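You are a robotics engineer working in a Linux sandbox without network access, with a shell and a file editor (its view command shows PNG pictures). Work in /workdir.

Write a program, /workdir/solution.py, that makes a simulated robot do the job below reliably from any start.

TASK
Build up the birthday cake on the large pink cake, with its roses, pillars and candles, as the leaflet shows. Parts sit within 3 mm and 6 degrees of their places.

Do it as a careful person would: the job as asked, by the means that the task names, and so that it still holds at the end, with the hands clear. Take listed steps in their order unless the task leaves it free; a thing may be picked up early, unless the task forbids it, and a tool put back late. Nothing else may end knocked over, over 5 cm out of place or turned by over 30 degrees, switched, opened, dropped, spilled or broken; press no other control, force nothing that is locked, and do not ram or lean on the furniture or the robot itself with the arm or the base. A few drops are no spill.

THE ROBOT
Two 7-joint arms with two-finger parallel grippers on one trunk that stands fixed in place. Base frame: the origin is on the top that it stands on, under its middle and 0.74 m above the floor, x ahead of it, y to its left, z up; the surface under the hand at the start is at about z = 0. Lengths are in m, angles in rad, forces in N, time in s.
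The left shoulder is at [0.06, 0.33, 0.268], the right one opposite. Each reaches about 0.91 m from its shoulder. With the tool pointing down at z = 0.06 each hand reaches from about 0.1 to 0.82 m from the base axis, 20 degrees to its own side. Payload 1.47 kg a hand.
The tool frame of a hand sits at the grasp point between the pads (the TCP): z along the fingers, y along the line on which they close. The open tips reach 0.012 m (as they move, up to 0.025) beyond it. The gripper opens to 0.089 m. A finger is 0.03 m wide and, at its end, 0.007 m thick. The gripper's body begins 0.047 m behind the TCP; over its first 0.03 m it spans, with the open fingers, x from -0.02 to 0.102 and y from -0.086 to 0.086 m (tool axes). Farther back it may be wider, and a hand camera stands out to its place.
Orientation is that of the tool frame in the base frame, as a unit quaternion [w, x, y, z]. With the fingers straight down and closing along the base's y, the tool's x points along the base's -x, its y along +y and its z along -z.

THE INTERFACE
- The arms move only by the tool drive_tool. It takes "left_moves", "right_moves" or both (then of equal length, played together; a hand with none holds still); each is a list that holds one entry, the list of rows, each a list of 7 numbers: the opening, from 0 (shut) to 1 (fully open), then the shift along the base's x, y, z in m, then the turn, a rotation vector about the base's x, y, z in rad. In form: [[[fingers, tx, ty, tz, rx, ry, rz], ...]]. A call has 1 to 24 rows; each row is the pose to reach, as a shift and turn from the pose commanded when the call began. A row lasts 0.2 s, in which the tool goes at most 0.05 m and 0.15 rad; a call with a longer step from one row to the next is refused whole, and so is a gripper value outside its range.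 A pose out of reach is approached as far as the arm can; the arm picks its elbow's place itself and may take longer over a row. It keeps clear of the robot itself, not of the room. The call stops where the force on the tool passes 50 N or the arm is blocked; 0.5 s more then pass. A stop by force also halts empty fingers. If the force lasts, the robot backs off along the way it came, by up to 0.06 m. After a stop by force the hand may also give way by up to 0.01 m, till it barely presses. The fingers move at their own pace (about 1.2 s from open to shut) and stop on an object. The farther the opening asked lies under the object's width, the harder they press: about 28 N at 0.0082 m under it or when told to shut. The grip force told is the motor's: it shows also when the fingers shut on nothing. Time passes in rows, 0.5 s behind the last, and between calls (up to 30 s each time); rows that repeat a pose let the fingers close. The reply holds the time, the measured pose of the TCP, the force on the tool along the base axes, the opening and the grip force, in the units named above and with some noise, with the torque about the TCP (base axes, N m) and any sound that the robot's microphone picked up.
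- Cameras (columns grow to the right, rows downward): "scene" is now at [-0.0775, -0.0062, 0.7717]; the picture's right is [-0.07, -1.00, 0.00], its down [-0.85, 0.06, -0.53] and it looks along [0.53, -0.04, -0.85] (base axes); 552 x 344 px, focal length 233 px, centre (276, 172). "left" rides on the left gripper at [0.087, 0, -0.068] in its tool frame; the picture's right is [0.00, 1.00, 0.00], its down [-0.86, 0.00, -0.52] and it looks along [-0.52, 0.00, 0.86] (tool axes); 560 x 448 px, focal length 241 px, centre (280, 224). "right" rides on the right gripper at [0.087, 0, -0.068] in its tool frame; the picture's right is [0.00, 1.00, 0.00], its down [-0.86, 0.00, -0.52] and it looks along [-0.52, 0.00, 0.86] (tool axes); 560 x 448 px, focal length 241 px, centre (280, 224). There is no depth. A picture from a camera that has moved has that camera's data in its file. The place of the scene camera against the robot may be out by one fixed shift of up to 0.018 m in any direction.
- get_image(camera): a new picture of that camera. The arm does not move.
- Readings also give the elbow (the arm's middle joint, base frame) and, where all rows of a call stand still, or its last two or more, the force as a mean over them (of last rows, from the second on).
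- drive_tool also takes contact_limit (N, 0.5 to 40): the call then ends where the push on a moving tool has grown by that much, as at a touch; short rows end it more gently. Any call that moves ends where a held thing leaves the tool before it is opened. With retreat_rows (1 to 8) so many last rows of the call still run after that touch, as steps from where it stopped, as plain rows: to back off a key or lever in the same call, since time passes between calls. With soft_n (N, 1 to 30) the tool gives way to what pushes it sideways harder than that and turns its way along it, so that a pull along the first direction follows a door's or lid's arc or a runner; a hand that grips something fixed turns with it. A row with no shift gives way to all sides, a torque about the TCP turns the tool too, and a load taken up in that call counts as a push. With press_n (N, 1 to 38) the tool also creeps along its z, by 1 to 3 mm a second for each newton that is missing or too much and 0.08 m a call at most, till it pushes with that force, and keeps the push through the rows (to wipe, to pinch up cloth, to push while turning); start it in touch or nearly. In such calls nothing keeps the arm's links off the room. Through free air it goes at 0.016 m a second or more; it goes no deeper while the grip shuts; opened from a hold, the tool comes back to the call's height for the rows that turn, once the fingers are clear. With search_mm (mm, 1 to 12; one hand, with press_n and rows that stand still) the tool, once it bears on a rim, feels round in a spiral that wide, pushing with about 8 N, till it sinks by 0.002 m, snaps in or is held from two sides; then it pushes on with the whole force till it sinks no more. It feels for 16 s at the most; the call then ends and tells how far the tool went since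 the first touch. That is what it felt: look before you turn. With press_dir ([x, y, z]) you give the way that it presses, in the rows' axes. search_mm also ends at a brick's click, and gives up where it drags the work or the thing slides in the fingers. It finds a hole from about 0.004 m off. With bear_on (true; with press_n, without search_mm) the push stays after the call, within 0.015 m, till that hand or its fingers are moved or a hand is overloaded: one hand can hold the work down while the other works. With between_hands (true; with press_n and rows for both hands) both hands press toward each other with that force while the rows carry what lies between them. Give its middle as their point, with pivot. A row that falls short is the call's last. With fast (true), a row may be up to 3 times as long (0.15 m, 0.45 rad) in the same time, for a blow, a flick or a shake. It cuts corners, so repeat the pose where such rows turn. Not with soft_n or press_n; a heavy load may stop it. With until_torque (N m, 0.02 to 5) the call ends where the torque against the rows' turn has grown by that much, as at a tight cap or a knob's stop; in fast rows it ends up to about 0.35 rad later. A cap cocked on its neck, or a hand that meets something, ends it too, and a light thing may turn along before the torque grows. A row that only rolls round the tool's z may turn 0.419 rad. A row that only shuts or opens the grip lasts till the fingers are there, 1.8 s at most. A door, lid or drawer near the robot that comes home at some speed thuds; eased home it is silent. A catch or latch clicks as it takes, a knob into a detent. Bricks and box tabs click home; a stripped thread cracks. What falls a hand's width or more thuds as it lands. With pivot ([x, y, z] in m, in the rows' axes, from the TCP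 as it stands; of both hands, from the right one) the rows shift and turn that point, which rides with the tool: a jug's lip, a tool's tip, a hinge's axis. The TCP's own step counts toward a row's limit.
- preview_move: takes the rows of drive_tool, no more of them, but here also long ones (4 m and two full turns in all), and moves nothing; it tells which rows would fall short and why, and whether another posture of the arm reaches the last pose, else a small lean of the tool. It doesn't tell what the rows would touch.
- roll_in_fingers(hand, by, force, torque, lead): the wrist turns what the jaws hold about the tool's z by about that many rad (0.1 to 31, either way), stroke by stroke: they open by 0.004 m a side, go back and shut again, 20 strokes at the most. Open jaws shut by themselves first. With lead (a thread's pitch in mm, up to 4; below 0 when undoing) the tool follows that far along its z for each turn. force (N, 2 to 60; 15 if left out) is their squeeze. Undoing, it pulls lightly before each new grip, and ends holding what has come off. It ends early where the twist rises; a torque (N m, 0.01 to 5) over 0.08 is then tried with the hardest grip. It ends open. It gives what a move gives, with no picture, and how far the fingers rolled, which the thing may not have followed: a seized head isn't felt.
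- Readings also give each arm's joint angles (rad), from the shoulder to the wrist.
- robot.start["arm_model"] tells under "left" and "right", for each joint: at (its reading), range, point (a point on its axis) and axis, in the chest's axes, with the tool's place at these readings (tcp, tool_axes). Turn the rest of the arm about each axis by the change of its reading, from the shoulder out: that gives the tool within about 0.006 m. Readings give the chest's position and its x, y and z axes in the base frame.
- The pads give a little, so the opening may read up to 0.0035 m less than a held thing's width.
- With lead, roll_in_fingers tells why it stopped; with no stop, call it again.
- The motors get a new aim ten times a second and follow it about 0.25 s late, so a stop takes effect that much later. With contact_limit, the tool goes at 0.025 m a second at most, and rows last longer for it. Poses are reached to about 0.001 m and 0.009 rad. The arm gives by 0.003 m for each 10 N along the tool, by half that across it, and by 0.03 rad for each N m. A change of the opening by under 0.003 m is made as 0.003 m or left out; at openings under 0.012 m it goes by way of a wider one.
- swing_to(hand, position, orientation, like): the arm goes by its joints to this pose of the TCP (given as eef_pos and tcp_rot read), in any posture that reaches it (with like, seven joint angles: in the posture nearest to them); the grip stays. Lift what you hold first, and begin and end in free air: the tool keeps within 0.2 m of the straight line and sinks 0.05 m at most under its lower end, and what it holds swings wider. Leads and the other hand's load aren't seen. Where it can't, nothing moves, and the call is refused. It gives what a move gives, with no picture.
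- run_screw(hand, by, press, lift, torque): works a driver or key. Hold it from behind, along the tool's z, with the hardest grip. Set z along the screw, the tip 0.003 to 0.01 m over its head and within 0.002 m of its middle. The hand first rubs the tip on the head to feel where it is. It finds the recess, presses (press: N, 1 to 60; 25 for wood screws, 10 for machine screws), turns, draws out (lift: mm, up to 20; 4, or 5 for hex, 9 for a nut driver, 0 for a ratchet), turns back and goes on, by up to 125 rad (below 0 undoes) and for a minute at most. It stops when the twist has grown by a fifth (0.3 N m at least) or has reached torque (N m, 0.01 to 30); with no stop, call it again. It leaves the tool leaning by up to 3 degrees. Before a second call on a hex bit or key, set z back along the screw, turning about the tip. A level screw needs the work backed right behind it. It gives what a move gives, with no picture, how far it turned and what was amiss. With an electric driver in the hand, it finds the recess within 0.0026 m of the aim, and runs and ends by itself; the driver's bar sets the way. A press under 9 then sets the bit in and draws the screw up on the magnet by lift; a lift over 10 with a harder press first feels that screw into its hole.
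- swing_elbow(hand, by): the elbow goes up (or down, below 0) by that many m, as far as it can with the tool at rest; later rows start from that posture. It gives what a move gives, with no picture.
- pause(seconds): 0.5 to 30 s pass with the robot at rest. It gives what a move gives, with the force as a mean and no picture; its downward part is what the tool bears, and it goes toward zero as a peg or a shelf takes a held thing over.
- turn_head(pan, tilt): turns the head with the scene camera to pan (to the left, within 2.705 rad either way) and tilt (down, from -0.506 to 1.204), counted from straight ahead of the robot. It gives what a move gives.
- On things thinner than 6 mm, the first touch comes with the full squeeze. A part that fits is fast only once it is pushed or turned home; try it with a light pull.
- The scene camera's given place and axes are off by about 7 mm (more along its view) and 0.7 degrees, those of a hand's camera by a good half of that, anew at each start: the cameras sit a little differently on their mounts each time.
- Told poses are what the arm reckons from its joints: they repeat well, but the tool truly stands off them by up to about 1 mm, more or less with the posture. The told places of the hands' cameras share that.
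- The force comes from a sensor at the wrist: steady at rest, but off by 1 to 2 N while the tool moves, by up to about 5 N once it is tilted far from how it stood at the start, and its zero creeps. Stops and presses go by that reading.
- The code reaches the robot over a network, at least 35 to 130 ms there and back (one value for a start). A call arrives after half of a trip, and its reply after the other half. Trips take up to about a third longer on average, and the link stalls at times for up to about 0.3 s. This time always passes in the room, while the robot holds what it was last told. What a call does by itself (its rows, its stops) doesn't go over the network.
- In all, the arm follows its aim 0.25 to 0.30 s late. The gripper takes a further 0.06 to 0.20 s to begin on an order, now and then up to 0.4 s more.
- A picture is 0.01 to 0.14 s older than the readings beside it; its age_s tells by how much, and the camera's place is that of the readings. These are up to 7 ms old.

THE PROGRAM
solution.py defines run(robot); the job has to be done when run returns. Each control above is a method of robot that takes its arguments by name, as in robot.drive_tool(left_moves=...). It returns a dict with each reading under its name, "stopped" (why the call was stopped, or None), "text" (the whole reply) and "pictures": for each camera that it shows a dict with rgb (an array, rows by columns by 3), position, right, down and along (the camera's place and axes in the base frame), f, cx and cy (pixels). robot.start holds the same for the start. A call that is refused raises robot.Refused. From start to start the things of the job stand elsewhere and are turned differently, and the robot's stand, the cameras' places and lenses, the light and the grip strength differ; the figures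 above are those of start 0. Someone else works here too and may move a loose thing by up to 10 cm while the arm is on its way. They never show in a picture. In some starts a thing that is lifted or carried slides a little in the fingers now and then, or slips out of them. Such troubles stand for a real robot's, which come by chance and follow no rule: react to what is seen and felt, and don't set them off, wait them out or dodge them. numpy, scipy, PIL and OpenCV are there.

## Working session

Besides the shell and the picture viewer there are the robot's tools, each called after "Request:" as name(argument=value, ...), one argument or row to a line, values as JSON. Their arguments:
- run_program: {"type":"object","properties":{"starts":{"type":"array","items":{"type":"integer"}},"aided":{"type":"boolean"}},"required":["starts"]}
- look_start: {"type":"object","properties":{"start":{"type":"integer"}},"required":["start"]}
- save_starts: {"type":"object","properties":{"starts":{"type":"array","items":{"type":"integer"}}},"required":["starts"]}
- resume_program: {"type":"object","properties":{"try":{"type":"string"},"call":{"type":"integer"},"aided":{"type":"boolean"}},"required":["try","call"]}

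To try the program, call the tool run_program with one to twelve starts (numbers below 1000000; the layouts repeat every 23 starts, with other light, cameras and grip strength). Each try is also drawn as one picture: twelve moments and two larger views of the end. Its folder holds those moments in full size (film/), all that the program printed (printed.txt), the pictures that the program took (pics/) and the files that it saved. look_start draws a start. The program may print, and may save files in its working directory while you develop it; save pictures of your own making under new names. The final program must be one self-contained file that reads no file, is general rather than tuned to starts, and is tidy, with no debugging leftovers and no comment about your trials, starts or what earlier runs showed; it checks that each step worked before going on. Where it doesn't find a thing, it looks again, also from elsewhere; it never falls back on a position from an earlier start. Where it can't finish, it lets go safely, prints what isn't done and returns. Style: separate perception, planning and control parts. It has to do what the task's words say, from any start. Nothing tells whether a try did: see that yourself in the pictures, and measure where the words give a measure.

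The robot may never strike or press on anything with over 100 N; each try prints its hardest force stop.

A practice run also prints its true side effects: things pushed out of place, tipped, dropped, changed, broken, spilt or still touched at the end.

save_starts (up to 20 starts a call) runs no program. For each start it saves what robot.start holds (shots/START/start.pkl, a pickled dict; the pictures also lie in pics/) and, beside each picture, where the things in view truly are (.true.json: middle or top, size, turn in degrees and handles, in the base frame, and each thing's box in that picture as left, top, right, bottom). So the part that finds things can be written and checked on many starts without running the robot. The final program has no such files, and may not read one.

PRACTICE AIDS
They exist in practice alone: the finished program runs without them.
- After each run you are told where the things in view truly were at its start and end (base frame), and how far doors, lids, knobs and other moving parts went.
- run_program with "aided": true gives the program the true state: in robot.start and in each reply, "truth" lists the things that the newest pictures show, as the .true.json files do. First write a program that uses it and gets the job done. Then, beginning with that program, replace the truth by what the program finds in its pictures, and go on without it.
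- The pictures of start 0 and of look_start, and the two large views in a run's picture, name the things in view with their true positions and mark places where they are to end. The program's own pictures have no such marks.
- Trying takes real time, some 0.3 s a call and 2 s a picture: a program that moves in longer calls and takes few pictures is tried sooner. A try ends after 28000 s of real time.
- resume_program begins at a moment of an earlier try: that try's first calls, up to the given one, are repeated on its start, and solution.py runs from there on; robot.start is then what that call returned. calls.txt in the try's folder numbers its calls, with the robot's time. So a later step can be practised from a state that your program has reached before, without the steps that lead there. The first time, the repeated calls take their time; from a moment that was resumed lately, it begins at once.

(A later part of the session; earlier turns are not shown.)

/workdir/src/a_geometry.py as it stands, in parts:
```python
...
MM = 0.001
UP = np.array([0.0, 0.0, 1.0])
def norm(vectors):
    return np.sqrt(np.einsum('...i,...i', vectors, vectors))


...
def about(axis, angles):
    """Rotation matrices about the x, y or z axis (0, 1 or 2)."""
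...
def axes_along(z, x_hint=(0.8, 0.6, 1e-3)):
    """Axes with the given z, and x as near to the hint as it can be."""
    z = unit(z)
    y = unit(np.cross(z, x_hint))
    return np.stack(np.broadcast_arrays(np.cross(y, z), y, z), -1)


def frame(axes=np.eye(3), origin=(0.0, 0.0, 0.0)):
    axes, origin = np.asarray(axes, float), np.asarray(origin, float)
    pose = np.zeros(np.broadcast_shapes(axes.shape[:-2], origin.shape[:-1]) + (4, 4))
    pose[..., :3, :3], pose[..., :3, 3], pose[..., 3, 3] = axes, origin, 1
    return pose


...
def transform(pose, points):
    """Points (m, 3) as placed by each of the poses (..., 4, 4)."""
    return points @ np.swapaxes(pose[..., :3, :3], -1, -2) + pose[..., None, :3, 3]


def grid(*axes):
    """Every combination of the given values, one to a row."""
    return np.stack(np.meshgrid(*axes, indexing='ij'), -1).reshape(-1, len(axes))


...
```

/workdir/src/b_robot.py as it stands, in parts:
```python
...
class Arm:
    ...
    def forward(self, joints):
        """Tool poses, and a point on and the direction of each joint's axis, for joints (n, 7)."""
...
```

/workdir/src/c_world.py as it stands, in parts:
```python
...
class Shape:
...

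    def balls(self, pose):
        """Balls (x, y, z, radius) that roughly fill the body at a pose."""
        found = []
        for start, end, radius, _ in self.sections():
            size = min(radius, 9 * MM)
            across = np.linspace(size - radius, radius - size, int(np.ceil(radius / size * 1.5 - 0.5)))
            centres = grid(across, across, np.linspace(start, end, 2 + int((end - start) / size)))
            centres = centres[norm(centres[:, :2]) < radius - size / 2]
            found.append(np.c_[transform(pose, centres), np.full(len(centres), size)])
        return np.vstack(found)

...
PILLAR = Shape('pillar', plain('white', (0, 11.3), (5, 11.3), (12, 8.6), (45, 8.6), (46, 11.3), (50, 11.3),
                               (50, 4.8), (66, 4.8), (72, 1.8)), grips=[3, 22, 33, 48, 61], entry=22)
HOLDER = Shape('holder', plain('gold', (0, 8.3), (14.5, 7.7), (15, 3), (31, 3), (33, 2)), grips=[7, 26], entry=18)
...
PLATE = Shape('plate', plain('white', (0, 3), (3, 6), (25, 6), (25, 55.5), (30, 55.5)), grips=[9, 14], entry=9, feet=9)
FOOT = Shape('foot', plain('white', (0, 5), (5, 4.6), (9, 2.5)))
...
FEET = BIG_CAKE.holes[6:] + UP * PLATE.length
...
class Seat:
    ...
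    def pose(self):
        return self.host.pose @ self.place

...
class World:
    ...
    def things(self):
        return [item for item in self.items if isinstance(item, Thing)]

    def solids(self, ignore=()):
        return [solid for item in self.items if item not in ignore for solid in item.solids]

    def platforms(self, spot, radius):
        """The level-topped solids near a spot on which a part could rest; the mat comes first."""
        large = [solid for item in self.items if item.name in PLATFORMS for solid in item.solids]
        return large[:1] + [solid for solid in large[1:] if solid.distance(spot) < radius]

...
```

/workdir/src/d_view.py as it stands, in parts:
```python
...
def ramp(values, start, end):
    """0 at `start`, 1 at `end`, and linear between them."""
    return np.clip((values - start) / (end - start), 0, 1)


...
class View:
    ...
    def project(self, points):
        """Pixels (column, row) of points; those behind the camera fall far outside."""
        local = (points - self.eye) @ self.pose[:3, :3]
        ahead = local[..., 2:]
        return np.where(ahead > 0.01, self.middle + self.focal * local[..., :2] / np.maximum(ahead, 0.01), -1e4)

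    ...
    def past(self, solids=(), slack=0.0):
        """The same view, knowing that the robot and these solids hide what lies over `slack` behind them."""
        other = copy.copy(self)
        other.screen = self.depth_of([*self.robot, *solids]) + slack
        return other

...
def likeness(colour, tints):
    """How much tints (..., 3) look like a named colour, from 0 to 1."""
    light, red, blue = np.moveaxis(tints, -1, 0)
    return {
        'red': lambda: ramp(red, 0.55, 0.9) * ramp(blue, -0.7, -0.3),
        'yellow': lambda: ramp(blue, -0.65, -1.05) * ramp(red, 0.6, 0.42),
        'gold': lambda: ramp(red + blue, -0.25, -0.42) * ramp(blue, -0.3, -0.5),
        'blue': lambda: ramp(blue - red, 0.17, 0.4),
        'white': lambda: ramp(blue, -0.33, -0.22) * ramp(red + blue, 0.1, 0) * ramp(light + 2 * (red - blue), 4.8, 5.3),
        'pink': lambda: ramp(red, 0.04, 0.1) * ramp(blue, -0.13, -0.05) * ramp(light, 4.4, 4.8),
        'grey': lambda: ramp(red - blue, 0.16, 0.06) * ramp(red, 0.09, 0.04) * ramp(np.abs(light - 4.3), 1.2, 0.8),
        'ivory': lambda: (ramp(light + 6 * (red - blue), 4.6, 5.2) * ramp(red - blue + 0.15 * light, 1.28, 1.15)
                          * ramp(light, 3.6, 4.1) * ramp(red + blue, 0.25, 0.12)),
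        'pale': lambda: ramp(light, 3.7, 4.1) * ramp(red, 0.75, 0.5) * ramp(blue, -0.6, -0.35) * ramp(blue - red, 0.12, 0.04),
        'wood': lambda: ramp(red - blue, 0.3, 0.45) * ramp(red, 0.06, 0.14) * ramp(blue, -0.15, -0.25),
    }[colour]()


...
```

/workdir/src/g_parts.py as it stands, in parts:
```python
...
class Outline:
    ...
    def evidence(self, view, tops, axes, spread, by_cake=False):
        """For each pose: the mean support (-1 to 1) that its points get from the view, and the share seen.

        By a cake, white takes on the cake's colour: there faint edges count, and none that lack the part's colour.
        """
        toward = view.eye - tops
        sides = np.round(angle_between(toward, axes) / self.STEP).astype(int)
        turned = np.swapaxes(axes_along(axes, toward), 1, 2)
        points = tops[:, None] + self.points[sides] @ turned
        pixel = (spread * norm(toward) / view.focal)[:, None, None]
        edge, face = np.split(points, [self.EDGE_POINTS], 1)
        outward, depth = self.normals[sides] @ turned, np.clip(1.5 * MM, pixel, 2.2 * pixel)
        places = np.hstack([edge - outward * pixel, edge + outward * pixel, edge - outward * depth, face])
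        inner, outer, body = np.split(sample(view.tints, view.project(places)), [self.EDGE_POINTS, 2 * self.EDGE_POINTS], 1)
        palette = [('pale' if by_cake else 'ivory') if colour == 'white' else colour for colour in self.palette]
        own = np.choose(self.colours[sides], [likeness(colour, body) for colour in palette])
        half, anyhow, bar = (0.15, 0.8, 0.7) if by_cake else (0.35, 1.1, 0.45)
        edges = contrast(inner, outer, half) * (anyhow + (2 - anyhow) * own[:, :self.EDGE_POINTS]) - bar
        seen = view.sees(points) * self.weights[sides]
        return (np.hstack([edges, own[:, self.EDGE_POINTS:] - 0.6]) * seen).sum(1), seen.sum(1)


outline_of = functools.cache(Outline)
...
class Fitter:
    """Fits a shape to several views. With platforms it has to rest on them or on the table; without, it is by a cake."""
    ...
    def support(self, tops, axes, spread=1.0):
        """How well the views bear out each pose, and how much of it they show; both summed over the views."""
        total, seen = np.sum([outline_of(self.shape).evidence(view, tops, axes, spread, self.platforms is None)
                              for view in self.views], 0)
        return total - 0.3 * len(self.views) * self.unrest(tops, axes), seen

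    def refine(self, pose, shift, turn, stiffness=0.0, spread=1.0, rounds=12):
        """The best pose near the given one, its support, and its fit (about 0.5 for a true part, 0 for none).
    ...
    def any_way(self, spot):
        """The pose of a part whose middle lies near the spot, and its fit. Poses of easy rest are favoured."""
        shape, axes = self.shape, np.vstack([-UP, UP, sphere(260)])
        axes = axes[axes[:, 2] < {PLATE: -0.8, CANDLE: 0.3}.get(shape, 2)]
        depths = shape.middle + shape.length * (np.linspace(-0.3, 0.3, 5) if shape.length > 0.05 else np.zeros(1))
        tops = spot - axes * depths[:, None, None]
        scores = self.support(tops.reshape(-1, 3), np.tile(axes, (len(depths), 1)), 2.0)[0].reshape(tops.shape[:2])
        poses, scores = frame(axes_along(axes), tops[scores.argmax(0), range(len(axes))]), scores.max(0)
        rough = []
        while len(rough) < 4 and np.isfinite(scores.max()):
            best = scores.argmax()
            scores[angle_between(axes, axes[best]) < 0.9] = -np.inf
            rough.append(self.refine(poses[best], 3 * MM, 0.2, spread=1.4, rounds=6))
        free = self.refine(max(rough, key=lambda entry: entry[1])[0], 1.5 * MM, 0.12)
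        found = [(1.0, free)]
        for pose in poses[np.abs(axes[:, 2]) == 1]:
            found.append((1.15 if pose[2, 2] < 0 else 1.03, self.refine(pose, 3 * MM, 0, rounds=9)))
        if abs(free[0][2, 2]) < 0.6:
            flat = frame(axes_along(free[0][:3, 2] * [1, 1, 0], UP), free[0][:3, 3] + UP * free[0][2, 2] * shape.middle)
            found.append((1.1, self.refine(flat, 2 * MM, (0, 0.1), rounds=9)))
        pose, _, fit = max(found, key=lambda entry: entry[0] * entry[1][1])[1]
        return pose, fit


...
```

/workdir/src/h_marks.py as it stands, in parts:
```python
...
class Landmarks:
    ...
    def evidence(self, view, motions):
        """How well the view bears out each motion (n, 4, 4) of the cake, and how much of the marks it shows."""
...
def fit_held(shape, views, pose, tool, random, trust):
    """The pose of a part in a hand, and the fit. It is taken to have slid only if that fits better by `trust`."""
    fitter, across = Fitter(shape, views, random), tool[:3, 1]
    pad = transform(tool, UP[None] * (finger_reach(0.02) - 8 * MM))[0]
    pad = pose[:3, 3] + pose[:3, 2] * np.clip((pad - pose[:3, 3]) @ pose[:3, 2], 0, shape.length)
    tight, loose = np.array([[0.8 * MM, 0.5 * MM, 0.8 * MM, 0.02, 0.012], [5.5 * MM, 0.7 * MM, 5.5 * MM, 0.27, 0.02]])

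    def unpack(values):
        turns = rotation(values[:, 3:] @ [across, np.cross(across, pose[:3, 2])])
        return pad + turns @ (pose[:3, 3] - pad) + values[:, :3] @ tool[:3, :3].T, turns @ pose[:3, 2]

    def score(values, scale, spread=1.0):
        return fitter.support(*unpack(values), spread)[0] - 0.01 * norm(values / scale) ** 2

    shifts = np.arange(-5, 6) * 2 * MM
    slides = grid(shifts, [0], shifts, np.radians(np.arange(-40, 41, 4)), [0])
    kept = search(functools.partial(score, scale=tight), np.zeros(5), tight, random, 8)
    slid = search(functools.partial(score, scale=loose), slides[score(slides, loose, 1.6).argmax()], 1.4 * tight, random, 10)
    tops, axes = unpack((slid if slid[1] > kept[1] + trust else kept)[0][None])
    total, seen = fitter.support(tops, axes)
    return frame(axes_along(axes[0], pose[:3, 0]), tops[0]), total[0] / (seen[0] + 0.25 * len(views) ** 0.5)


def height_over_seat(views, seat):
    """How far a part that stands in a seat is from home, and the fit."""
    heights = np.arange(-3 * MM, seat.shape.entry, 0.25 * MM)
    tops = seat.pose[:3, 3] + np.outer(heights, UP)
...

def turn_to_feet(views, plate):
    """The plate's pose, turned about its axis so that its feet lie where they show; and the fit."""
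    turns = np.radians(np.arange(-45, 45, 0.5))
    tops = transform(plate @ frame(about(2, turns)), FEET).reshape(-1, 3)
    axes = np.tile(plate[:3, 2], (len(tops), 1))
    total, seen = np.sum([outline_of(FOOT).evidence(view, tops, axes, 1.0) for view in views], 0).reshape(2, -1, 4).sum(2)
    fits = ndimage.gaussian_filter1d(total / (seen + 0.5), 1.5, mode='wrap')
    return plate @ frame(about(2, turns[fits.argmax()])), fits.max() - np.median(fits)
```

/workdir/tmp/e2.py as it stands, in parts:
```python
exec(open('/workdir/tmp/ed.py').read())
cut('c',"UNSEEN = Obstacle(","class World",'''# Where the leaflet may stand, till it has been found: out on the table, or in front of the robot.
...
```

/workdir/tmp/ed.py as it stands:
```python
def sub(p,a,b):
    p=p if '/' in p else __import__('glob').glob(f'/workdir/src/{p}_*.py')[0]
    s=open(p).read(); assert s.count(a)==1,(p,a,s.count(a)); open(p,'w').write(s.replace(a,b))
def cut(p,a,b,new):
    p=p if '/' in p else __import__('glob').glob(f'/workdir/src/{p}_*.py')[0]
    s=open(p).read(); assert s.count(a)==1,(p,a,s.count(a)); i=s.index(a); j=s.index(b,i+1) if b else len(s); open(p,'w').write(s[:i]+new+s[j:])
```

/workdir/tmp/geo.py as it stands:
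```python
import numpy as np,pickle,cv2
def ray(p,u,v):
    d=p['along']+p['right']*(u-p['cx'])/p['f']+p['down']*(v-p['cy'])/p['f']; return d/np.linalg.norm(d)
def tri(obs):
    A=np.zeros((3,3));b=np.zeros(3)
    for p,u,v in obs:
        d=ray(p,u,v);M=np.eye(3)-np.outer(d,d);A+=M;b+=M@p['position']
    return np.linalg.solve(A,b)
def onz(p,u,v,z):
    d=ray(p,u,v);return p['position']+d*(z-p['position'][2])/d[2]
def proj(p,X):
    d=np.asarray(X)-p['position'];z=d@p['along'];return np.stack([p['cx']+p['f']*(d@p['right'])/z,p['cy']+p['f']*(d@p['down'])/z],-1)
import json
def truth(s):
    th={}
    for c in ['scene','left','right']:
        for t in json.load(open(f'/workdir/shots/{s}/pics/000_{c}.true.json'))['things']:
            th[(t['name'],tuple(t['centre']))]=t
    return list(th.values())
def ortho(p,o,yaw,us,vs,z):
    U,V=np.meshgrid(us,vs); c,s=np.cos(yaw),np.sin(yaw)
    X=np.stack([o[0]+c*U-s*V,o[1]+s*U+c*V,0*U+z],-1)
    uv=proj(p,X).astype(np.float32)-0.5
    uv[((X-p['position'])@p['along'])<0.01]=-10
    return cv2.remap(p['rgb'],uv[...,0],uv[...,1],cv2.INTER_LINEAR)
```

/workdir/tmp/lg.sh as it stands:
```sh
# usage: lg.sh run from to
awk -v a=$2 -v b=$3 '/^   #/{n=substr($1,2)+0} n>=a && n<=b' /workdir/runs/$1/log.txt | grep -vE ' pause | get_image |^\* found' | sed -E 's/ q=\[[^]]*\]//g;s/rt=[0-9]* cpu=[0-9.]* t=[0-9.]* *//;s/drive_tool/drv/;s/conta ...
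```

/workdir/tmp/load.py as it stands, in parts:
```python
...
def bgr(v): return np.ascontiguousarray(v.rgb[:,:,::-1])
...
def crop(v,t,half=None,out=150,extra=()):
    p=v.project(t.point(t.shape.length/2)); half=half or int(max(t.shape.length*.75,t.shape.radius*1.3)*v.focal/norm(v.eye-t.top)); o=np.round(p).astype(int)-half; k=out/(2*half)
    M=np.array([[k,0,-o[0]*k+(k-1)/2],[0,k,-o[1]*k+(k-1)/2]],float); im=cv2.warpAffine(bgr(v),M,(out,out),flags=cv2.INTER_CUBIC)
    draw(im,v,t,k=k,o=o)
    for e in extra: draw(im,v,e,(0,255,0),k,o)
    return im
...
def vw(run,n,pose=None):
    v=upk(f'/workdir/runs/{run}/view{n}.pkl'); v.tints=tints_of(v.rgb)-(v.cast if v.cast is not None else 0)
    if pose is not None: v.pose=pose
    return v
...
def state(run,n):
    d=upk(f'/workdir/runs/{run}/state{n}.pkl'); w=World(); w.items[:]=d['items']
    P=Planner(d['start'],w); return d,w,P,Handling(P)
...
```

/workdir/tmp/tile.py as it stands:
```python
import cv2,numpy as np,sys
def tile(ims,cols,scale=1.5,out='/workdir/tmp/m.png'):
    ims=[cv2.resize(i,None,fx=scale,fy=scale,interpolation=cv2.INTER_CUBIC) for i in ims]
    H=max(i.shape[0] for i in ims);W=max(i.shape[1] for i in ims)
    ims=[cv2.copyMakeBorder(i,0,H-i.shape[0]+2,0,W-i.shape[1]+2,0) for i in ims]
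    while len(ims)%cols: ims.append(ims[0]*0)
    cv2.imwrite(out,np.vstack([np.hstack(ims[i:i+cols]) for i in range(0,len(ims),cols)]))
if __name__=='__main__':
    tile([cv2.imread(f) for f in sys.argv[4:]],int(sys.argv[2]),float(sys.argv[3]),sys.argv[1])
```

```bash
cd /workdir; cat >> tmp/t51.py <<'E'
print('gap to other arm')
G=np.array([r[7] for r in rows])
for a,b in [(-1,.02),(.02,.04),(.04,.06),(.06,.08),(.08,.12)]:
    m=(G>a)&(G<=b); print(a,b,m.sum(),np.sort(D[m])[-4:])
for r in rows:
    if r[4][5]<-1.1:
        T,p,ax=A[r[2]].forward(r[4][None]); tl=A[r[2]].forward(np.linspace(r[8],r[4],12))[0][:,:3,3]
        print(r[0][2:],r[1],r[2][0],r[3],np.round(r[4],1),'wz',round(p[0,4,2],2),'fz',round(p[0,6,2],2),'gap',round(r[7],2),'sink',round(min(tl[0,2],tl[-1,2])-tl[:,2].min(),3))
E
OMP_NUM_THREADS=1 python3 tmp/t51.py | tail -n +17 | sed 's/  */ /g' | awk '$4>0.3 || NR<7 || ($0 ~ /wz 0.(0|1)/)' | cut -c1-130
```

```text
gap to other arm
-1 0.02 23 [0.09 0.09 0.13 0.22]
0.02 0.04 157 [0.12 0.18 0.23 0.6 ]
0.04 0.06 196 [0.17 0.18 0.27 1.16]
0.06 0.08 135 [0.19 0.2 0.41 1.37]
0.08 0.12 260 [0.16 0.17 0.18 0.21]
4_start3 363 r 0.6 [ 1.1 0.5 0. 2.6 1.1 -1.4 -0.1] wz 0.17 fz 0.23 gap 0.04 sink 0.0
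4_start6 435 r 0.41 [ 0.6 0.6 0. 2.2 -0.5 -1.1 0.1] wz 0.17 fz 0.22 gap 0.06 sink 0.0
4_start7 334 r 0.02 [-0. 0.6 0. 2.3 -1.4 -1.4 0.2] wz 0.17 fz 0.22 gap 0.04 sink 0.0
9_start13 463 l 0.03 [ 0.8 0.3 -0. 3. -0. -1.3 -0.1] wz 0.19 fz 0.23 gap 0.04 sink 0.0
9_start13 488 l 0.02 [ 0.2 0.4 -0. 2.7 -1.3 -1.5 1. ] wz 0.18 fz 0.25 gap 0.03 sink 0.0
9_start13 489 l 0.02 [ 0.1 0.9 -0. 2.2 -1.7 -1.5 1.3] wz 0.09 fz 0.15 gap 0.08 sink 0.0
9_start13 492 l 0.01 [-0.1 0.3 -0. 2.9 -1.3 -1.5 0.6] wz 0.19 fz 0.26 gap 0.06 sink 0.0
9_start13 493 l 0.02 [ 1.1 0.4 -0. 2.9 0.5 -1.5 -2. ] wz 0.17 fz 0.22 gap 0.05 sink 0.0
9_start13 499 l 0.02 [-0.3 0.5 -0. 2.9 -1.7 -1.5 1.1] wz 0.15 fz 0.22 gap 0.12 sink 0.015
9_start13 500 l 0.02 [ 0.1 0.9 -0. 2.2 -1.7 -1.5 1.3] wz 0.09 fz 0.16 gap 0.08 sink 0.0
9_start14 74 r 0.03 [ 0.1 0.8 0. 1.9 -1.4 -1.3 0.4] wz 0.16 fz 0.21 gap 0.23 sink 0.0
9_start14 227 l 0.01 [ 1.1 0.4 -0. 3. 0.4 -1.2 -0.6] wz 0.17 fz 0.18 gap 0.08 sink 0.0
9_start14 261 l 0.01 [ 0.6 0.2 -0. 3. -0.1 -1.2 -0.9] wz 0.19 fz 0.22 gap -0.0 sink 0.0
9_start14 262 l 0.01 [ 0.2 0.3 -0. 3. -0.7 -1.1 -1.2] wz 0.18 fz 0.19 gap 0.05 sink 0.0
9_start14 295 r 0.02 [ 0.1 0.7 0. 2.1 -1.3 -1.3 0.3] wz 0.17 fz 0.22 gap 0.13 sink 0.015
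9_start14 477 l 0.04 [ 1. 0.3 -0. 3. 0.6 -1.5 -1.6] wz 0.18 fz 0.23 gap 0.05 sink 0.027
9_start14 483 l 0.04 [ 1. 0.3 -0. 3. 0.6 -1.5 -1.6] wz 0.18 fz 0.23 gap 0.05 sink 0.0
9_start14 487 l 1.37 [-0.1 0.9 -0. 2. -1.5 -1.5 -1.3] wz 0.09 fz 0.16 gap 0.07 sink 0.0
9_start14 505 l 0.04 [ 0.1 0.8 -0. 2.1 -2. -1.8 -1. ] wz 0.1 fz 0.19 gap 0.2 sink 0.043
9_start14 506 l 0.02 [-0. 0.8 -0. 2. -2. -1.6 -0.2] wz 0.12 fz 0.18 gap 0.17 sink 0.008
9_start14 825 r 0.04 [ 0.9 0.3 0. 3. 0.3 -1.4 -0.2] wz 0.19 fz 0.24 gap 0.05 sink 0.0
9_start18 573 r 0.02 [ 0.8 0.5 0. 2.6 0. -1.4 -0. ] wz 0.16 fz 0.22 gap 0.07 sink 0.0
9_start18 580 r 0.02 [ 0.5 0.5 0. 2.6 -0.5 -1.3 0. ] wz 0.16 fz 0.22 gap 0.06 sink 0.0
9_start18 600 r 0.01 [ 0.5 0.4 0. 2.9 -0.4 -1.5 0.2] wz 0.17 fz 0.22 gap 0.17 sink 0.0
9_start18 601 r 0.01 [ 0.4 0.6 0. 2.8 0.1 -1.4 0. ] wz 0.13 fz 0.16 gap 0.3 sink 0.0
9_start18 631 l 0.03 [ 1.1 0.3 -0. 2.9 1. -1.3 -1.8] wz 0.18 fz 0.23 gap 0.04 sink 0.0
9_start18 637 l 0.02 [ 1.1 0.3 -0. 2.9 1. -1.3 -1.8] wz 0.19 fz 0.23 gap 0.04 sink 0.0
9_start18 640 l 0.01 [ 0.4 0.3 -0. 2.9 0.3 -1.5 -1.1] wz 0.19 fz 0.26 gap 0.06 sink 0.0
9_start18 641 l 0.02 [-0.1 0.6 -0. 2.7 -1.3 -1.5 1.5] wz 0.13 fz 0.2 gap 0.06 sink 0.0
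9_start18 647 l 0.03 [-0.1 0.6 -0. 2.7 -1.3 -1.5 1.5] wz 0.13 fz 0.2 gap 0.06 sink 0.0
9_start18 651 l 0.04 [ 1.1 0.3 -0. 2.9 1. -1.3 -1.8] wz 0.18 fz 0.23 gap 0.04 sink 0.001
9_start18 669 l 0.04 [ 1.1 0.3 -0. 2.8 1. -1.3 -1.8] wz 0.18 fz 0.23 gap 0.03 sink 0.0
9_start19 568 r 1.16 [ 0.6 0.6 0. 2.4 -0.3 -1.4 -1.7] wz 0.14 fz 0.2 gap 0.05 sink 0.0
```

```bash
cd /workdir; cat tmp/ed.py; bash tmp/lg.sh 019_start18 745 856 140 | grep -v 'drv [lr].* n=' | head -64
```

```text
def sub(p,a,b):
    p=p if '/' in p else __import__('glob').glob(f'/workdir/src/{p}_*.py')[0]
    s=open(p).read(); assert s.count(a)==1,(p,a,s.count(a)); open(p,'w').write(s.replace(a,b))
def cut(p,a,b,new):
    p=p if '/' in p else __import__('glob').glob(f'/workdir/src/{p}_*.py')[0]
    s=open(p).read(); assert s.count(a)==1,(p,a,s.count(a)); i=s.index(a); j=s.index(b,i+1) if b else len(s); open(p,'w').write(s[:i]+new+s[j:])
* motion [ 1.2 -0.8 0.7] -1.6 fit 0.51
* locate small cake at [0.499 0.04 0.17 ] err [-0.7 -0.7 1.2] tilt 0/0
* NOTE SMALL
== STATE 745 holder 4 t=1183.0 rt=1850
* inspect holder at [0.39 0.313 0.017] err [-0.9 0.2 -0.3] tilt 180/180
 #746 sw left p=[0.3976, 0.3955, 0.0865] F=[-0.1, 0.3, -0.2] w=0.072
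 #749 sw left p=[0.3871, 0.3151, 0.0931] F=[-0.2, 0.3, -0.2] w=0.072
* -> at [0.39 0.312 0.017] err [-0.6 -1.4 -0. ] tilt 180/180 [748, 751]
* plan holder l b140 t40 w21 c1.4 > None
 #753 sw left p=[0.425, 0.2616, 0.1145] F=[-0.2, 0.0, -0.5] w=0.0207
 #754 sw left p=[0.3518, 0.2826, 0.084] F=[-0.3, -0.3, -0.3] w=0.0207
!! TROUBLE Lost a holder is missing
 #757 sw left p=[0.306, 0.386, 0.2216] F=[0.1, -0.1, 0.2] w=0.0207
 #760 sw left p=[0.3843, 0.2408, 0.2344] F=[-0.1, 0.3, -0.3] w=0.0207
 #763 sw left p=[0.4694, 0.3512, 0.2113] F=[-0.6, 0.5, -0.2] w=0.0207
== STATE 765 holder 4 t=1216.3 rt=1894
* inspect holder at [0.39 0.313 0.016] err [-0.9 0.2 -1. ] tilt 180/180
 #766 sw left p=[0.3823, 0.31, 0.1235] F=[-0.9, 0.5, -0.3] w=0.0207
 #769 sw left p=[0.4011, 0.3116, 0.0915] F=[-0.4, 0.2, 0.0] w=0.0207
* -> at [0.39 0.313 0.016] err [-0.9 0.3 -0.9] tilt 180/180 [768, 771]
* plan holder l b140 t40 w21 c1.4 > None
 #773 sw left p=[0.5045, 0.2651, 0.0857] F=[-0.3, 0.2, 0.0] w=0.0207
 #774 sw left p=[0.3509, 0.2847, 0.0835] F=[0.0, 0.0, -0.2] w=0.0207
!! TROUBLE Lost a holder is missing
 #777 sw left p=[0.427, 0.1563, 0.1576] F=[0.2, 0.5, 0.1] w=0.0207
 #778 sw left p=[0.3508, 0.2921, 0.2552] F=[0.0, 0.1, -0.5] w=0.0207
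 #781 sw left p=[0.3277, 0.2376, 0.2105] F=[-0.4, 0.4, 0.2] w=0.0207
 #784 sw left p=[0.4317, 0.4104, 0.2419] F=[-0.1, 0.9, -0.1] w=0.0207
== STATE 786 holder 4 t=1249.3 rt=1933
* inspect holder at [0.39 0.313 0.016] err [-0.6 0.3 -0.5] tilt 180/180
 #787 sw left p=[0.3781, 0.3151, 0.124] F=[0.0, 0.7, 0.1] w=0.0207
 #790 sw left p=[0.3988, 0.3171, 0.0921] F=[-0.3, 0.4, -0.1] w=0.0207
* -> at [0.39 0.313 0.016] err [-0.6 0.3 -0.9] tilt 180/180 [789, 792]
* plan holder l b140 t40 w21 c1.3 > None
 #794 sw left p=[0.4792, 0.2503, 0.0683] F=[0.1, 0.3, 0.1] w=0.0207
 #795 sw left p=[0.3571, 0.289, 0.0888] F=[-0.2, 0.2, 0.0] w=0.0207
!! TROUBLE Lost a holder is missing
 #798 sw left p=[0.4115, 0.0974, 0.2391] F=[0.3, 0.2, 0.0] w=0.0207
 #799 sw left p=[0.3396, 0.2542, 0.2492] F=[0.2, 0.4, -0.3] w=0.0207
 #802 sw left p=[0.4013, 0.3701, 0.214] F=[0.3, 0.6, -0.2] w=0.0207
 #805 sw left p=[0.3377, 0.3638, 0.2087] F=[0.0, 0.7, -0.2] w=0.0207
== STATE 807 holder 4 t=1279.5 rt=1974
* inspect holder at [0.39 0.315 0.017] err [-1.2 2. 0. ] tilt 172/180
 #808 sw left p=[0.3982, 0.3177, 0.0934] F=[-0.1, 0.5, 0.0] w=0.0207
 #811 sw left p=[0.3904, 0.2974, 0.0915] F=[-0.3, 0.7, -0.3] w=0.0207
* -> at [0.389 0.313 0.017] err [-1.5 0.2 -0.5] tilt 180/180 [810, 813]
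* plan holder l b140 t40 w21 c1.1 > None
 #815 sw left p=[0.5422, 0.295, 0.1486] F=[0.0, 0.6, -0.2] w=0.0207
 #816 sw left p=[0.3506, 0.2845, 0.0836] F=[0.0, 0.3, 0.0] w=0.0207
!! TROUBLE Lost a holder is missing
 #819 sw left p=[0.4465, 0.1695, 0.2225] F=[0.2, 0.8, -0.7] w=0.0207
 #820 sw left p=[0.3353, 0.3046, 0.2395] F=[0.1, 0.2, -0.2] w=0.0207
 #823 sw left p=[0.3476, 0.4175, 0.2128] F=[0.1, 0.2, -0.1] w=0.0207
 #826 sw left p=[0.4867, 0.3358, 0.2121] F=[0.0, 0.6, -0.1] w=0.0207
== STATE 828 holder 4 t=1309.1 rt=2018
* inspect holder at [0.391 0.313 0.017] err [-0.1 -0.1 -0.1] tilt 176/180
 #829 sw left p=[0.3971, 0.3652, 0.1115] F=[-0.7, 0.6, 0.2] w=0.0207
 #832 sw left p=[0.4094, 0.2998, 0.0904] F=[-0.1, 0.1, -0.3] w=0.0207
* -> at [0.391 0.313 0.016] err [-0.2 0.1 -0.9] tilt 179/180 [831, 834]
* plan holder l b-140 t40 w21 c1.0 > None
 #836 sw left p=[0.438, 0.3192, 0.0836] F=[-0.3, 0.5, -0.1] w=0.0207
* check at [0.391 0.313 0.016] err [-0.4 0.1 -0.6] tilt 180/180 838
 #840 drv cl=4.0 left n=8 d=[-14.7 -1.8 -16.8] p=[0.4034, 0.3155, 0.0414] F=[-0.4, 0.41, 0.16] w=0.0207
 #842 drv cl=14.0 left n=3 d=[ 0. 0. 15.] p=[0.403, 0.3153, 0.0564] F=[-0.6, 0.4, 0.0] w=0.006
```

```bash
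cd /workdir; cat > tmp/t52.py <<'E'
exec(open('/workdir/tmp/load.py').read())
run='019_start18'; d,w,P,H=state(run,765)
t=min([x for x in w.things() if x.shape is HOLDER],key=lambda x:norm(x.middle-[.39,.313,.02])); ims=[]; rng=np.random.default_rng(0)
for n in (751,756,776,797,838):
    v=vw(run,n); ims.append(crop(v,t,int(.04*v.focal/norm(v.eye-t.middle)),280))
    F=Fitter(t.shape,[v.past(w.solids([t]))],rng,w.platforms(t.middle,.08)); print(n,F.refine(t.pose,1.5*MM,.05,.02,rounds=5)[1:],F.support(t.top[None],t.axis[None]))
cv2.imwrite('tmp/m.png',np.hstack(ims))
E
OMP_NUM_THREADS=1 python3 tmp/t52.py
```

```text
751 (np.float64(0.8434248671076073), np.float64(0.6630850422856637)) (array([0.7656]), array([0.9741]))
756 (np.float64(0.02274755524929189), np.float64(0.023800822717207053)) (array([-0.0657]), array([0.7401]))
776 (np.float64(0.01124149209363463), np.float64(0.011762000683823437)) (array([-0.0638]), array([0.7401]))
797 (np.float64(0.013513155554545277), np.float64(0.014138847721395722)) (array([-0.078]), array([0.7057]))
838 (np.float64(0.943824555915592), np.float64(0.671766511549966)) (array([0.9017]), array([1.155]))
```

View /workdir/tmp/m.png

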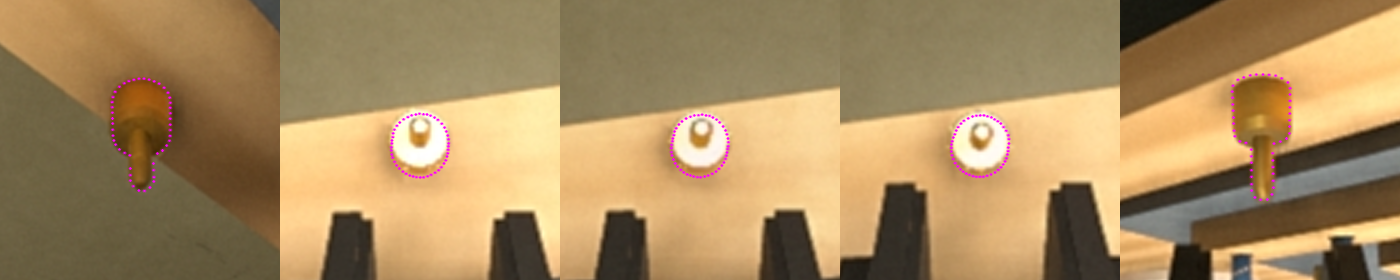

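```bash
cd /workdir; bash tmp/lg.sh 019_start18 189 322 150 | grep -E '^\*|^!|^=|STOPPED' | sed -E 's/n=[0-9]+ d=\[[^]]*\] //;s/as much.*//' | head -60; echo; bash tmp/lg.sh 019_start19 395 452 150 | grep -E '^\*|^!|^=|cl=3' | sed -E 's/n=[0-9]+ d=\[[^]]*\] //;s/as much.*//' | head -40
```

```text
* -> at [ 0.852 -0.225 0.028] err [-0.3 1.5 -0.5] tilt 0/0 [191, 196]
* plan yellow rose r b-20 t20 w37 c0.7 > r b-20 t20 w31 c1.9
* check at [ 0.852 -0.226 0.029] err [-0.4 1.5 -0.4] tilt 0/0 200
* offset right 210 [-0.1 -0.2 0.1] 0.55 1.02 d=0.17 el=72
* offset left 214 [ 0.6 -0.8 0.2] 0.47 2.03 d=0.15 el=32
* held at [0.483 0.113 0.124] err [-0.6 -0.3 0.3] tilt 4/1 fit 0.44 moved [-0.2 0.3 -0.4] 3.9
 #217 drv cl=3.0 right p=[0.4829, 0.1066, 0.1338] F=[-0.6, 0.2, -0.5] w=0.0213 STOPPED r8 
 #221 drv cl=3.0 right p=[0.4822, 0.1081, 0.1337] F=[-0.8, 0.1, 0.2] w=0.0213 STOPPED r7 
 #225 drv cl=3.0 right p=[0.4826, 0.1044, 0.1314] F=[-0.5, 0.1, -0.4] w=0.0213 STOPPED r10 
* offset right 229 [-0.7 0.3 -0.1] 0.54 0.88 d=0.17 el=75
* offset left 232 [ 0.3 -0.4 -0.2] 0.48 1.93 d=0.15 el=32
* held at [0.482 0.113 0.125] err [-1.6 -0.3 -0.4] tilt 1/4 fit 0.53 moved [-0.6 -0.3 -0.7] 0.5
 #235 drv cl=3.0 right p=[0.4832, 0.106, 0.1332] F=[-0.9, 0.1, -0.2] w=0.0213 STOPPED r9 
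 #239 drv cl=3.0 right p=[0.4836, 0.1084, 0.1338] F=[-0.6, 0.1, -0.3] w=0.0213 STOPPED r8 
 #243 drv cl=3.0 right p=[0.4823, 0.1042, 0.1311] F=[-1.0, -0.3, 0.3] w=0.0213 STOPPED r11 
 #247 drv cl=3.0 right p=[0.4811, 0.1062, 0.1301] F=[-1.5, -2.3, -0.4] w=0.0213 STOPPED r12 
 #251 drv cl=3.0 right p=[0.4844, 0.1049, 0.1339] F=[-0.5, -0.2, -0.3] w=0.0213 STOPPED r7 
* pressed, short 0.2
* offset left 261 [ 0.3 -0.1 -0.3] 0.44 0.95 d=0.15 el=32
* offset right 262 [-0.4 0.2 -0.1] 0.57 1.04 d=0.20 el=78
* height 0.8 0.61
* SEATED yellow rose at [0.483 0.114 0.086] err [-0.2 -0.1 -0.5] tilt 0/0
== STATE 262 yellow rose 2 t=421.6 rt=648
* inspect yellow rose at [ 0.643 -0.058 0.028] err [ 0.1 0.6 -0.9] tilt 0/0
* -> at [ 0.644 -0.059 0.03 ] err [ 0.5 -0.4 1.5] tilt 0/0 [266, 270]
* plan yellow rose l b0 t0 w37 c0.5 > l b0 t0 w31 c1.4
* check at [ 0.643 -0.059 0.029] err [-0.1 -0.1 0.5] tilt 0/0 276
!! TROUBLE Setback the fingers missed a yellow rose
== STATE 281 yellow rose 2 t=450.5 rt=681
* inspect yellow rose at [ 0.643 -0.059 0.029] err [51.9 5.9 8.5] tilt 0/90
!! TROUBLE Lost a yellow rose is missing
== STATE 297 yellow rose 2 t=472.5 rt=707
* inspect yellow rose at [ 0.591 -0.065 0.022] err [-0.5 0.3 0.5] tilt 90/90
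* -> at [ 0.59 -0.065 0.022] err [-0.7 0.3 0.6] tilt 90/90 [300, 304]
* plan yellow rose r b90 t0 w21 c1.4 > None
* check at [ 0.59 -0.065 0.022] err [-0.7 0.3 0.6] tilt 90/90 309
* serves True r b90 t2 w31 c0.2
== STATE 322 yellow rose 2 t=515.9 rt=766
* inspect yellow rose at [ 0.448 -0.158 0.022] err [-1.7 0.1 0.5] tilt 90/90

* check at [ 0.493 -0.157 0.022] err [-0.2 -0.5 0.8] tilt 90/91 397
* offset right 411 [-0.5 0.1 -0.4] 0.53 1.98 d=0.15 el=40
* held at [0.469 0.187 0.143] err [0.4 0.1 0. ] tilt 1/1 fit 0.46 moved [-0.1 -1. -0.1] 1.5
 #414 drv cl=3.0 left p=[0.4609, 0.2058, 0.1589] F=[0.2, 1.1, 0.4] w=0.0211 STOPPED r14 
 #418 drv cl=3.0 left p=[0.4595, 0.2064, 0.161] F=[0.5, 0.3, 0.4] w=0.0211 STOPPED r12 
 #422 drv cl=3.0 left p=[0.4613, 0.2026, 0.1639] F=[-0.1, 0.4, 0.8] w=0.0211 STOPPED r8 
* offset right 429 [0.1 0.1 0.2] 0.53 1.97 d=0.15 el=40
* held at [0.468 0.188 0.142] err [0.1 0.3 0.2] tilt 0/1 fit 0.48 moved [-0.1 0.1 -0.3] 0.4
 #432 drv cl=3.0 left p=[0.4606, 0.2053, 0.1594] F=[0.6, 0.7, 0.8] w=0.0211 STOPPED r14 
 #436 drv cl=3.0 left p=[0.4599, 0.2069, 0.1583] F=[2.01, 0.45, 2.08] w=0.0211 STOPPED r15 
 #440 drv cl=3.0 left p=[0.4623, 0.2031, 0.164] F=[-0.3, 0.5, 1.0] w=0.0211 STOPPED r6 
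 #444 drv cl=3.0 left p=[0.4589, 0.2059, 0.1628] F=[0.9, 0.3, 0.2] w=0.0211 STOPPED r8 
 #448 drv cl=3.0 left p=[0.462, 0.2059, 0.1566] F=[0.01, 1.47, 0.16] w=0.0211
* pressed, short -0.0
```

```bash
cd /workdir; bash tmp/lg.sh 019_start18 272 281 190;  bash tmp/lg.sh 019_start18 252 258 190; bash tmp/lg.sh 019_start19 446 455 190; cat > tmp/t53.py <<'E'
exec(open('/workdir/tmp/load.py').read())
ims=[]
for run,n,c in [('019_start18',214,[.483,.114,.097]),('019_start18',232,[.483,.114,.097]),('019_start18',276,[.643,-.059,.03]),('019_start19',411,[.469,.188,.1]),('019_start19',429,[.469,.188,.1])]:
    v=vw(run,n); p=v.project(np.array(c)); o=np.round(p).astype(int)-[45,55]
    M=np.array([[3,0,-o[0]*3],[0,3,-o[1]*3]],float); ims.append(cv2.warpAffine(bgr(v),M,(270,330),flags=cv2.INTER_CUBIC))
cv2.imwrite('tmp/m.png',np.hstack(ims))
for run,ns in [('019_start18',(210,262)),('019_start19',(408,460))]:
  for n in ns:
    for t in vw(run,n).truth:
        if 'large pink' in t['name']: print(run,n,t)
E
python3 tmp/t53.py
```

```text
 #272 sw right p=[0.5101, -0.3304, 0.2506] F=[-0.3, 0.4, -0.1] w=0.0309
 #273 sw left p=[0.6602, -0.0079, 0.1479] F=[-0.2, -0.1, -0.4] w=0.0363
 #274 sw left p=[0.6433, -0.0596, 0.1142] F=[-0.3, 0.0, -0.5] w=0.0363
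* check at [ 0.643 -0.059 0.029] err [-0.1 -0.1 0.5] tilt 0/0 276
 #277 drv left n=3 d=[ -0.4 0.5 -33.8] p=[0.6429, -0.0591, 0.0808] F=[0.5, 0.0, -0.1] w=0.0363
 #278 drv cl=4.0 left n=8 d=[ 0. -0. -22.4] p=[0.6431, -0.0588, 0.0579] F=[-0.08, -0.18, -0.19] w=0.0363
 #279 drv left n=1 d=[0. 0. 0.] p=[0.6432, -0.0588, 0.0579] F=[-0.14, -0.2, -0.1] w=0.0
 #280 drv left n=1 d=[0. 0. 0.] p=[0.6432, -0.0588, 0.0579] F=[-0.06, -0.22, -0.13] w=0.0369
 #281 drv left n=3 d=[-0.3 -0.3 55.5] p=[0.6427, -0.0593, 0.1141] F=[-0.3, 0.0, 0.0] w=0.0369
!! TROUBLE Setback the fingers missed a yellow rose
== STATE 281 yellow rose 2 t=450.5 rt=681
* inspect yellow rose at [ 0.643 -0.059 0.029] err [51.9 5.9 8.5] tilt 0/90
 #252 drv right n=2 d=[0.3 0.4 5.6] p=[0.4853, 0.1051, 0.1396] F=[-0.8, 0.1, -0.8] w=0.0213
 #253 drv right n=3 d=[-4.1 0.3 -1.1] p=[0.4805, 0.1059, 0.1382] F=[-0.77, 0.23, -0.45] w=0.0213
 #254 drv right n=4 d=[ 0.7 -0.5 -0.7] p=[0.4814, 0.1052, 0.138] F=[-0.62, 0.06, -0.5] w=0.0213
 #255 drv cl=3.0 right n=16 d=[ -0.2 0.2 -10.5] p=[0.4816, 0.105, 0.127] F=[-0.77, 0.23, -0.48] w=0.0213
 #256 drv cl=6.5 right n=5 d=[ 0. 0. -3.5] p=[0.4807, 0.1049, 0.1237] F=[-0.31, 0.41, -0.49] w=0.0213
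* pressed, short 0.2
 #257 drv right n=1 d=[0. 0. 0.] p=[0.4808, 0.1049, 0.1237] F=[-0.57, 0.3, -0.48] w=0.0309
 #258 drv right n=3 d=[ 0. 0. 15.] p=[0.4807, 0.1051, 0.1392] F=[-0.6, 0.1, -0.6] w=0.0309
 #446 drv left n=3 d=[ 3.9 0.3 -1.7] p=[0.4623, 0.205, 0.1681] F=[0.14, 0.15, 0.04] w=0.0211
 #447 drv left n=3 d=[ 0.4 0.1 -0.6] p=[0.463, 0.2051, 0.168] F=[0.02, 0.13, 0.13] w=0.0211
 #448 drv cl=3.0 left n=16 d=[ -0.3 0. -10.5] p=[0.462, 0.2059, 0.1566] F=[0.01, 1.47, 0.16] w=0.0211
 #449 drv cl=6.5 left n=12 d=[ 0. 0. -14.1] p=[0.4622, 0.2057, 0.1433] F=[-0.09, 0.54, 0.08] w=0.0211
 #450 drv cl=6.58 left n=3 d=[ 0. 0. -0.8] p=[0.4622, 0.2056, 0.1425] F=[-0.37, 0.59, 1.46] w=0.0211
 #451 drv left n=1 d=[0. 0. 0.7] p=[0.4622, 0.2057, 0.1434] F=[0.1, 0.4, 0.1] w=0.0211
* pressed, short -0.0
 #452 drv left n=1 d=[0. 0. 0.] p=[0.4622, 0.2056, 0.1434] F=[-0.07, 0.37, 0.2] w=0.0312
 #453 drv left n=3 d=[ 0. 0. 15.] p=[0.462, 0.2055, 0.1575] F=[0.0, 0.4, 0.0] w=0.0312
 #454 drv left n=3 d=[ 0.2 0.2 52.9] p=[0.4627, 0.2054, 0.2108] F=[0.1, 0.4, 0.0] w=0.0312
019_start18 210 {'name': 'large pink cake', 'centre': [0.5, 0.041, 0.049], 'size': [0.23, 0.23, 0.077], 'yaw': 43.0, 'tilt': 0, 'foot_top_z': [0.01, 0.087]}
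019_start18 262 {'name': 'large pink cake', 'centre': [0.5, 0.041, 0.049], 'size': [0.23, 0.23, 0.077], 'yaw': 43.0, 'tilt': 0, 'foot_top_z': [0.01, 0.087]}
019_start19 408 {'name': 'large pink cake', 'centre': [0.497, 0.161, 0.049], 'size': [0.23, 0.23, 0.077], 'yaw': 88.0, 'tilt': 0, 'foot_top_z': [0.01, 0.087]}
019_start19 460 {'name': 'large pink cake', 'centre': [0.497, 0.16, 0.049], 'size': [0.23, 0.23, 0.077], 'yaw': 88.0, 'tilt': 0, 'foot_top_z': [0.01, 0.087]}
```

View /workdir/tmp/m.png

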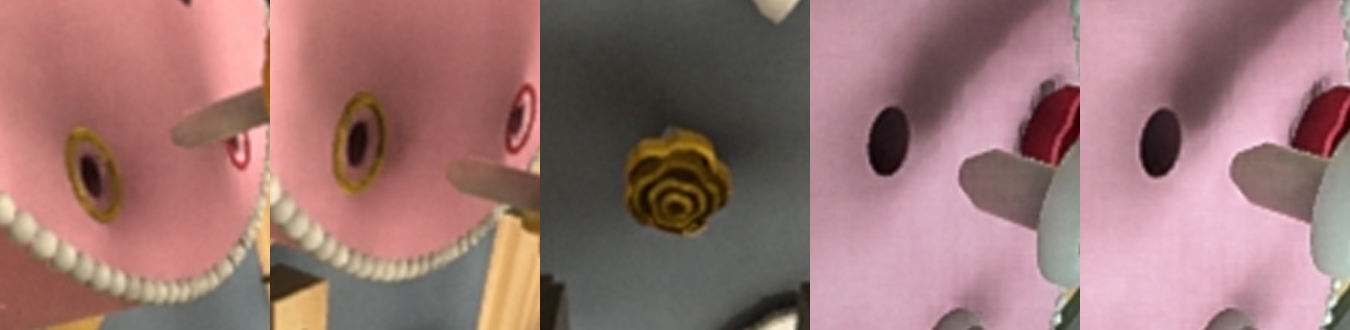

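```bash
cd /workdir; cp -r src tmp/src_bak2; cat > tmp/e3.py <<'E'
exec(open('/workdir/tmp/ed.py').read())
# reversed hypotheses
sub('c','''    def balls(self, pose):''','''    def reversed(self, pose):
        """The pose turned end for end."""
        return pose @ frame(about(0, np.pi), UP * 2 * self.middle)

    def balls(self, pose):''')
sub('g','''        free = self.refine(max(rough, key=lambda entry: entry[1])[0], 1.5 * MM, 0.12)
''','''        free = self.refine(max(rough, key=lambda entry: entry[1])[0], 1.5 * MM, 0.12)
        if abs(free[0][2, 2]) < 0.6:
            free = max(free, self.refine(shape.reversed(free[0]), 2 * MM, 0.1), key=lambda entry: entry[1])
''')
sub('g','''[('pale' if by_cake else 'ivory') if colour == 'white' else colour for colour in self.palette]''',
 '''[{'white': 'pale' if by_cake else 'ivory', 'gold': 'shiny'}.get(colour, colour) for colour in self.palette]''')
sub('d','''        'blue': lambda''','''        'shiny': lambda: np.maximum(likeness('gold', tints), ramp(light, 5.4, 5.5)),
        'blue': lambda''')
sub('h','''    tops, axes = unpack((slid if slid[1] > kept[1] + trust else kept)[0][None])
    total, seen = fitter.support(tops, axes)
    return frame(axes_along(axes[0], pose[:3, 0]), tops[0]), total[0] / (seen[0] + 0.25 * len(views) ** 0.5)
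''','''    tops, axes = unpack((slid if slid[1] > kept[1] + trust else kept)[0][None])
    found = frame(axes_along(axes[0], pose[:3, 0]), tops[0])
    if shape is PILLAR:
        other, support, _ = fitter.refine(shape.reversed(found), 1.5 * MM, 0.02, 0.02)
        if support > max(slid[1], kept[1]) + 0.1:
            return other
    return found
''')
sub('h','''"""The pose of a part in a hand, and the fit. It is taken to have slid only if that fits better by `trust`."""''',
 '''"""The pose of a part in a hand. It is taken to have slid only if that fits better by `trust`.

    A pillar, whose ends look much alike, is also tried the other way round.
    """''')
cut('h','def turn_to_feet','','''def turn_to_feet(views, plate):
    """The pose of a held plate, turned about its axis so that its feet lie where they show from the side; and the fit."""
    turns, total, seen = np.radians(np.arange(-45, 45, 0.5)), 0, 0.5
    feet = transform(plate @ frame(about(2, turns)), FEET).reshape(-1, 3)
    for view in views:
        shifts = grid(np.arange(-6, 7) * 0.7 * MM, np.arange(-6, 7) * MM) @ axes_along(plate[:3, 3] - view.eye, plate[:3, 2])[:, [1, 0]].T
        body = outline_of(PLATE).evidence(view, plate[:3, 3] + shifts, np.tile(plate[:3, 2], (len(shifts), 1)), 1.0)[0]
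        likely = np.argsort(-body)[:12]
        found = np.array([outline_of(FOOT).evidence(view, feet + shift, np.tile(plate[:3, 2], (len(feet), 1)), 1.0, True)
                          for shift in shifts[likely]]).reshape(len(likely), 2, -1, 4).sum(3)
        total, seen = total + (found[:, 0] + body[likely, None] - body.max()).max(0), seen + found[:, 1].mean()
    fits = ndimage.gaussian_filter1d(total / seen, 1.5, mode='wrap')
    return plate @ frame(about(2, turns[fits.argmax()])), fits.max() - np.median(fits)


''')
E
python3 tmp/e3.py; grep -n "def axes_along" -A14 src/a_geometry.py; grep -n "^def \|^class " src/a_geometry.py; cat tmp/t22.py
```

```text
75:def axes_along(z, x_hint=(0.8, 0.6, 1e-3)):
76-    """Axes with the given z, and x as near to the hint as it can be."""
77-    z = unit(z)
78-    y = unit(np.cross(z, x_hint))
79-    return np.stack(np.broadcast_arrays(np.cross(y, z), y, z), -1)
80-
81-
82-def frame(axes=np.eye(3), origin=(0.0, 0.0, 0.0)):
83-    axes, origin = np.asarray(axes, float), np.asarray(origin, float)
84-    pose = np.zeros(np.broadcast_shapes(axes.shape[:-2], origin.shape[:-1]) + (4, 4))
85-    pose[..., :3, :3], pose[..., :3, 3], pose[..., 3, 3] = axes, origin, 1
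86-    return pose
87-
88-
89-def inverse(pose):
26:def norm(vectors):
30:def unit(vectors):
35:def wrap(angle, period=2 * np.pi):
39:def direction(azimuth, elevation=0.0):
45:def azimuth_of(vectors):
49:def angle_between(a, b):
53:def rotation(vectors):
59:def about(axis, angles):
71:def rotation_vector(matrix):
75:def axes_along(z, x_hint=(0.8, 0.6, 1e-3)):
82:def frame(axes=np.eye(3), origin=(0.0, 0.0, 0.0)):
89:def inverse(pose):
94:def shifted(pose, shift):
98:def blend(start, goal, shares):
105:def steps_between(start, goal, pace, turn):
111:def transform(pose, points):
116:def grid(*axes):
121:def slab(origin, rays, half):
128:class Solid:
147:class Ball(Solid):
160:class Box(Solid):
190:class Cylinder(Solid):
exec(open('/workdir/tmp/load.py').read())
def cases():
    for p in sorted(glob.glob('/workdir/runs/01[3-9]_start*/held*.pkl')):
        run=p.split('/')[-2]; d=upk(p); V=[vw(run,k,q) for k,q in d['views']]
        T=[x for x in V[-1].truth if KEY[d['shape'].name] in x['name']]; t=Thing(d['shape'],d['prior'])
        if not T: continue
        x=min(T,key=lambda x:norm(centre(t)-x['centre']))
        yield run+':'+p.split('held')[1][:-4],d,V,x
if __name__=='__main__':
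  for name,d,V,x in cases():
    t=Thing(d['shape'],d['prior']); e=(centre(t)-x['centre'])*1000
    if x['tilt']>2: continue
    out=[]
    for v in V:
        v=v.past([s for i in d['items'] for s in i.solids])
        P=t.top+np.outer(np.linspace(.62,.9,6)*t.shape.length if t.shape is not PILLAR else np.linspace(.2,.9,12)*.072,t.axis)
        ok=v.sees(P,6*MM)&((angle_between(v.eye-t.top,t.axis)<2.2))
        H=t.point(.008)[None]
        if ok.any(): out.append(np.round(np.median(sample(v.tints,v.project(P[ok])),0),2))
    v=V[0]; k=v.screen if hasattr(v,'screen') else None
    tool=v.tool; F=transform(tool,np.array([[.015,.0143,0],[.015,-.0143,0]]))
    print(name,d['shape'].name,np.round(e,1),x['tilt'],*out,'head',np.round(sample(v.tints,v.project(t.point(.008)[None]))[0],2),'finger',np.round(sample(v.tints,v.project(F))[0],2))
```

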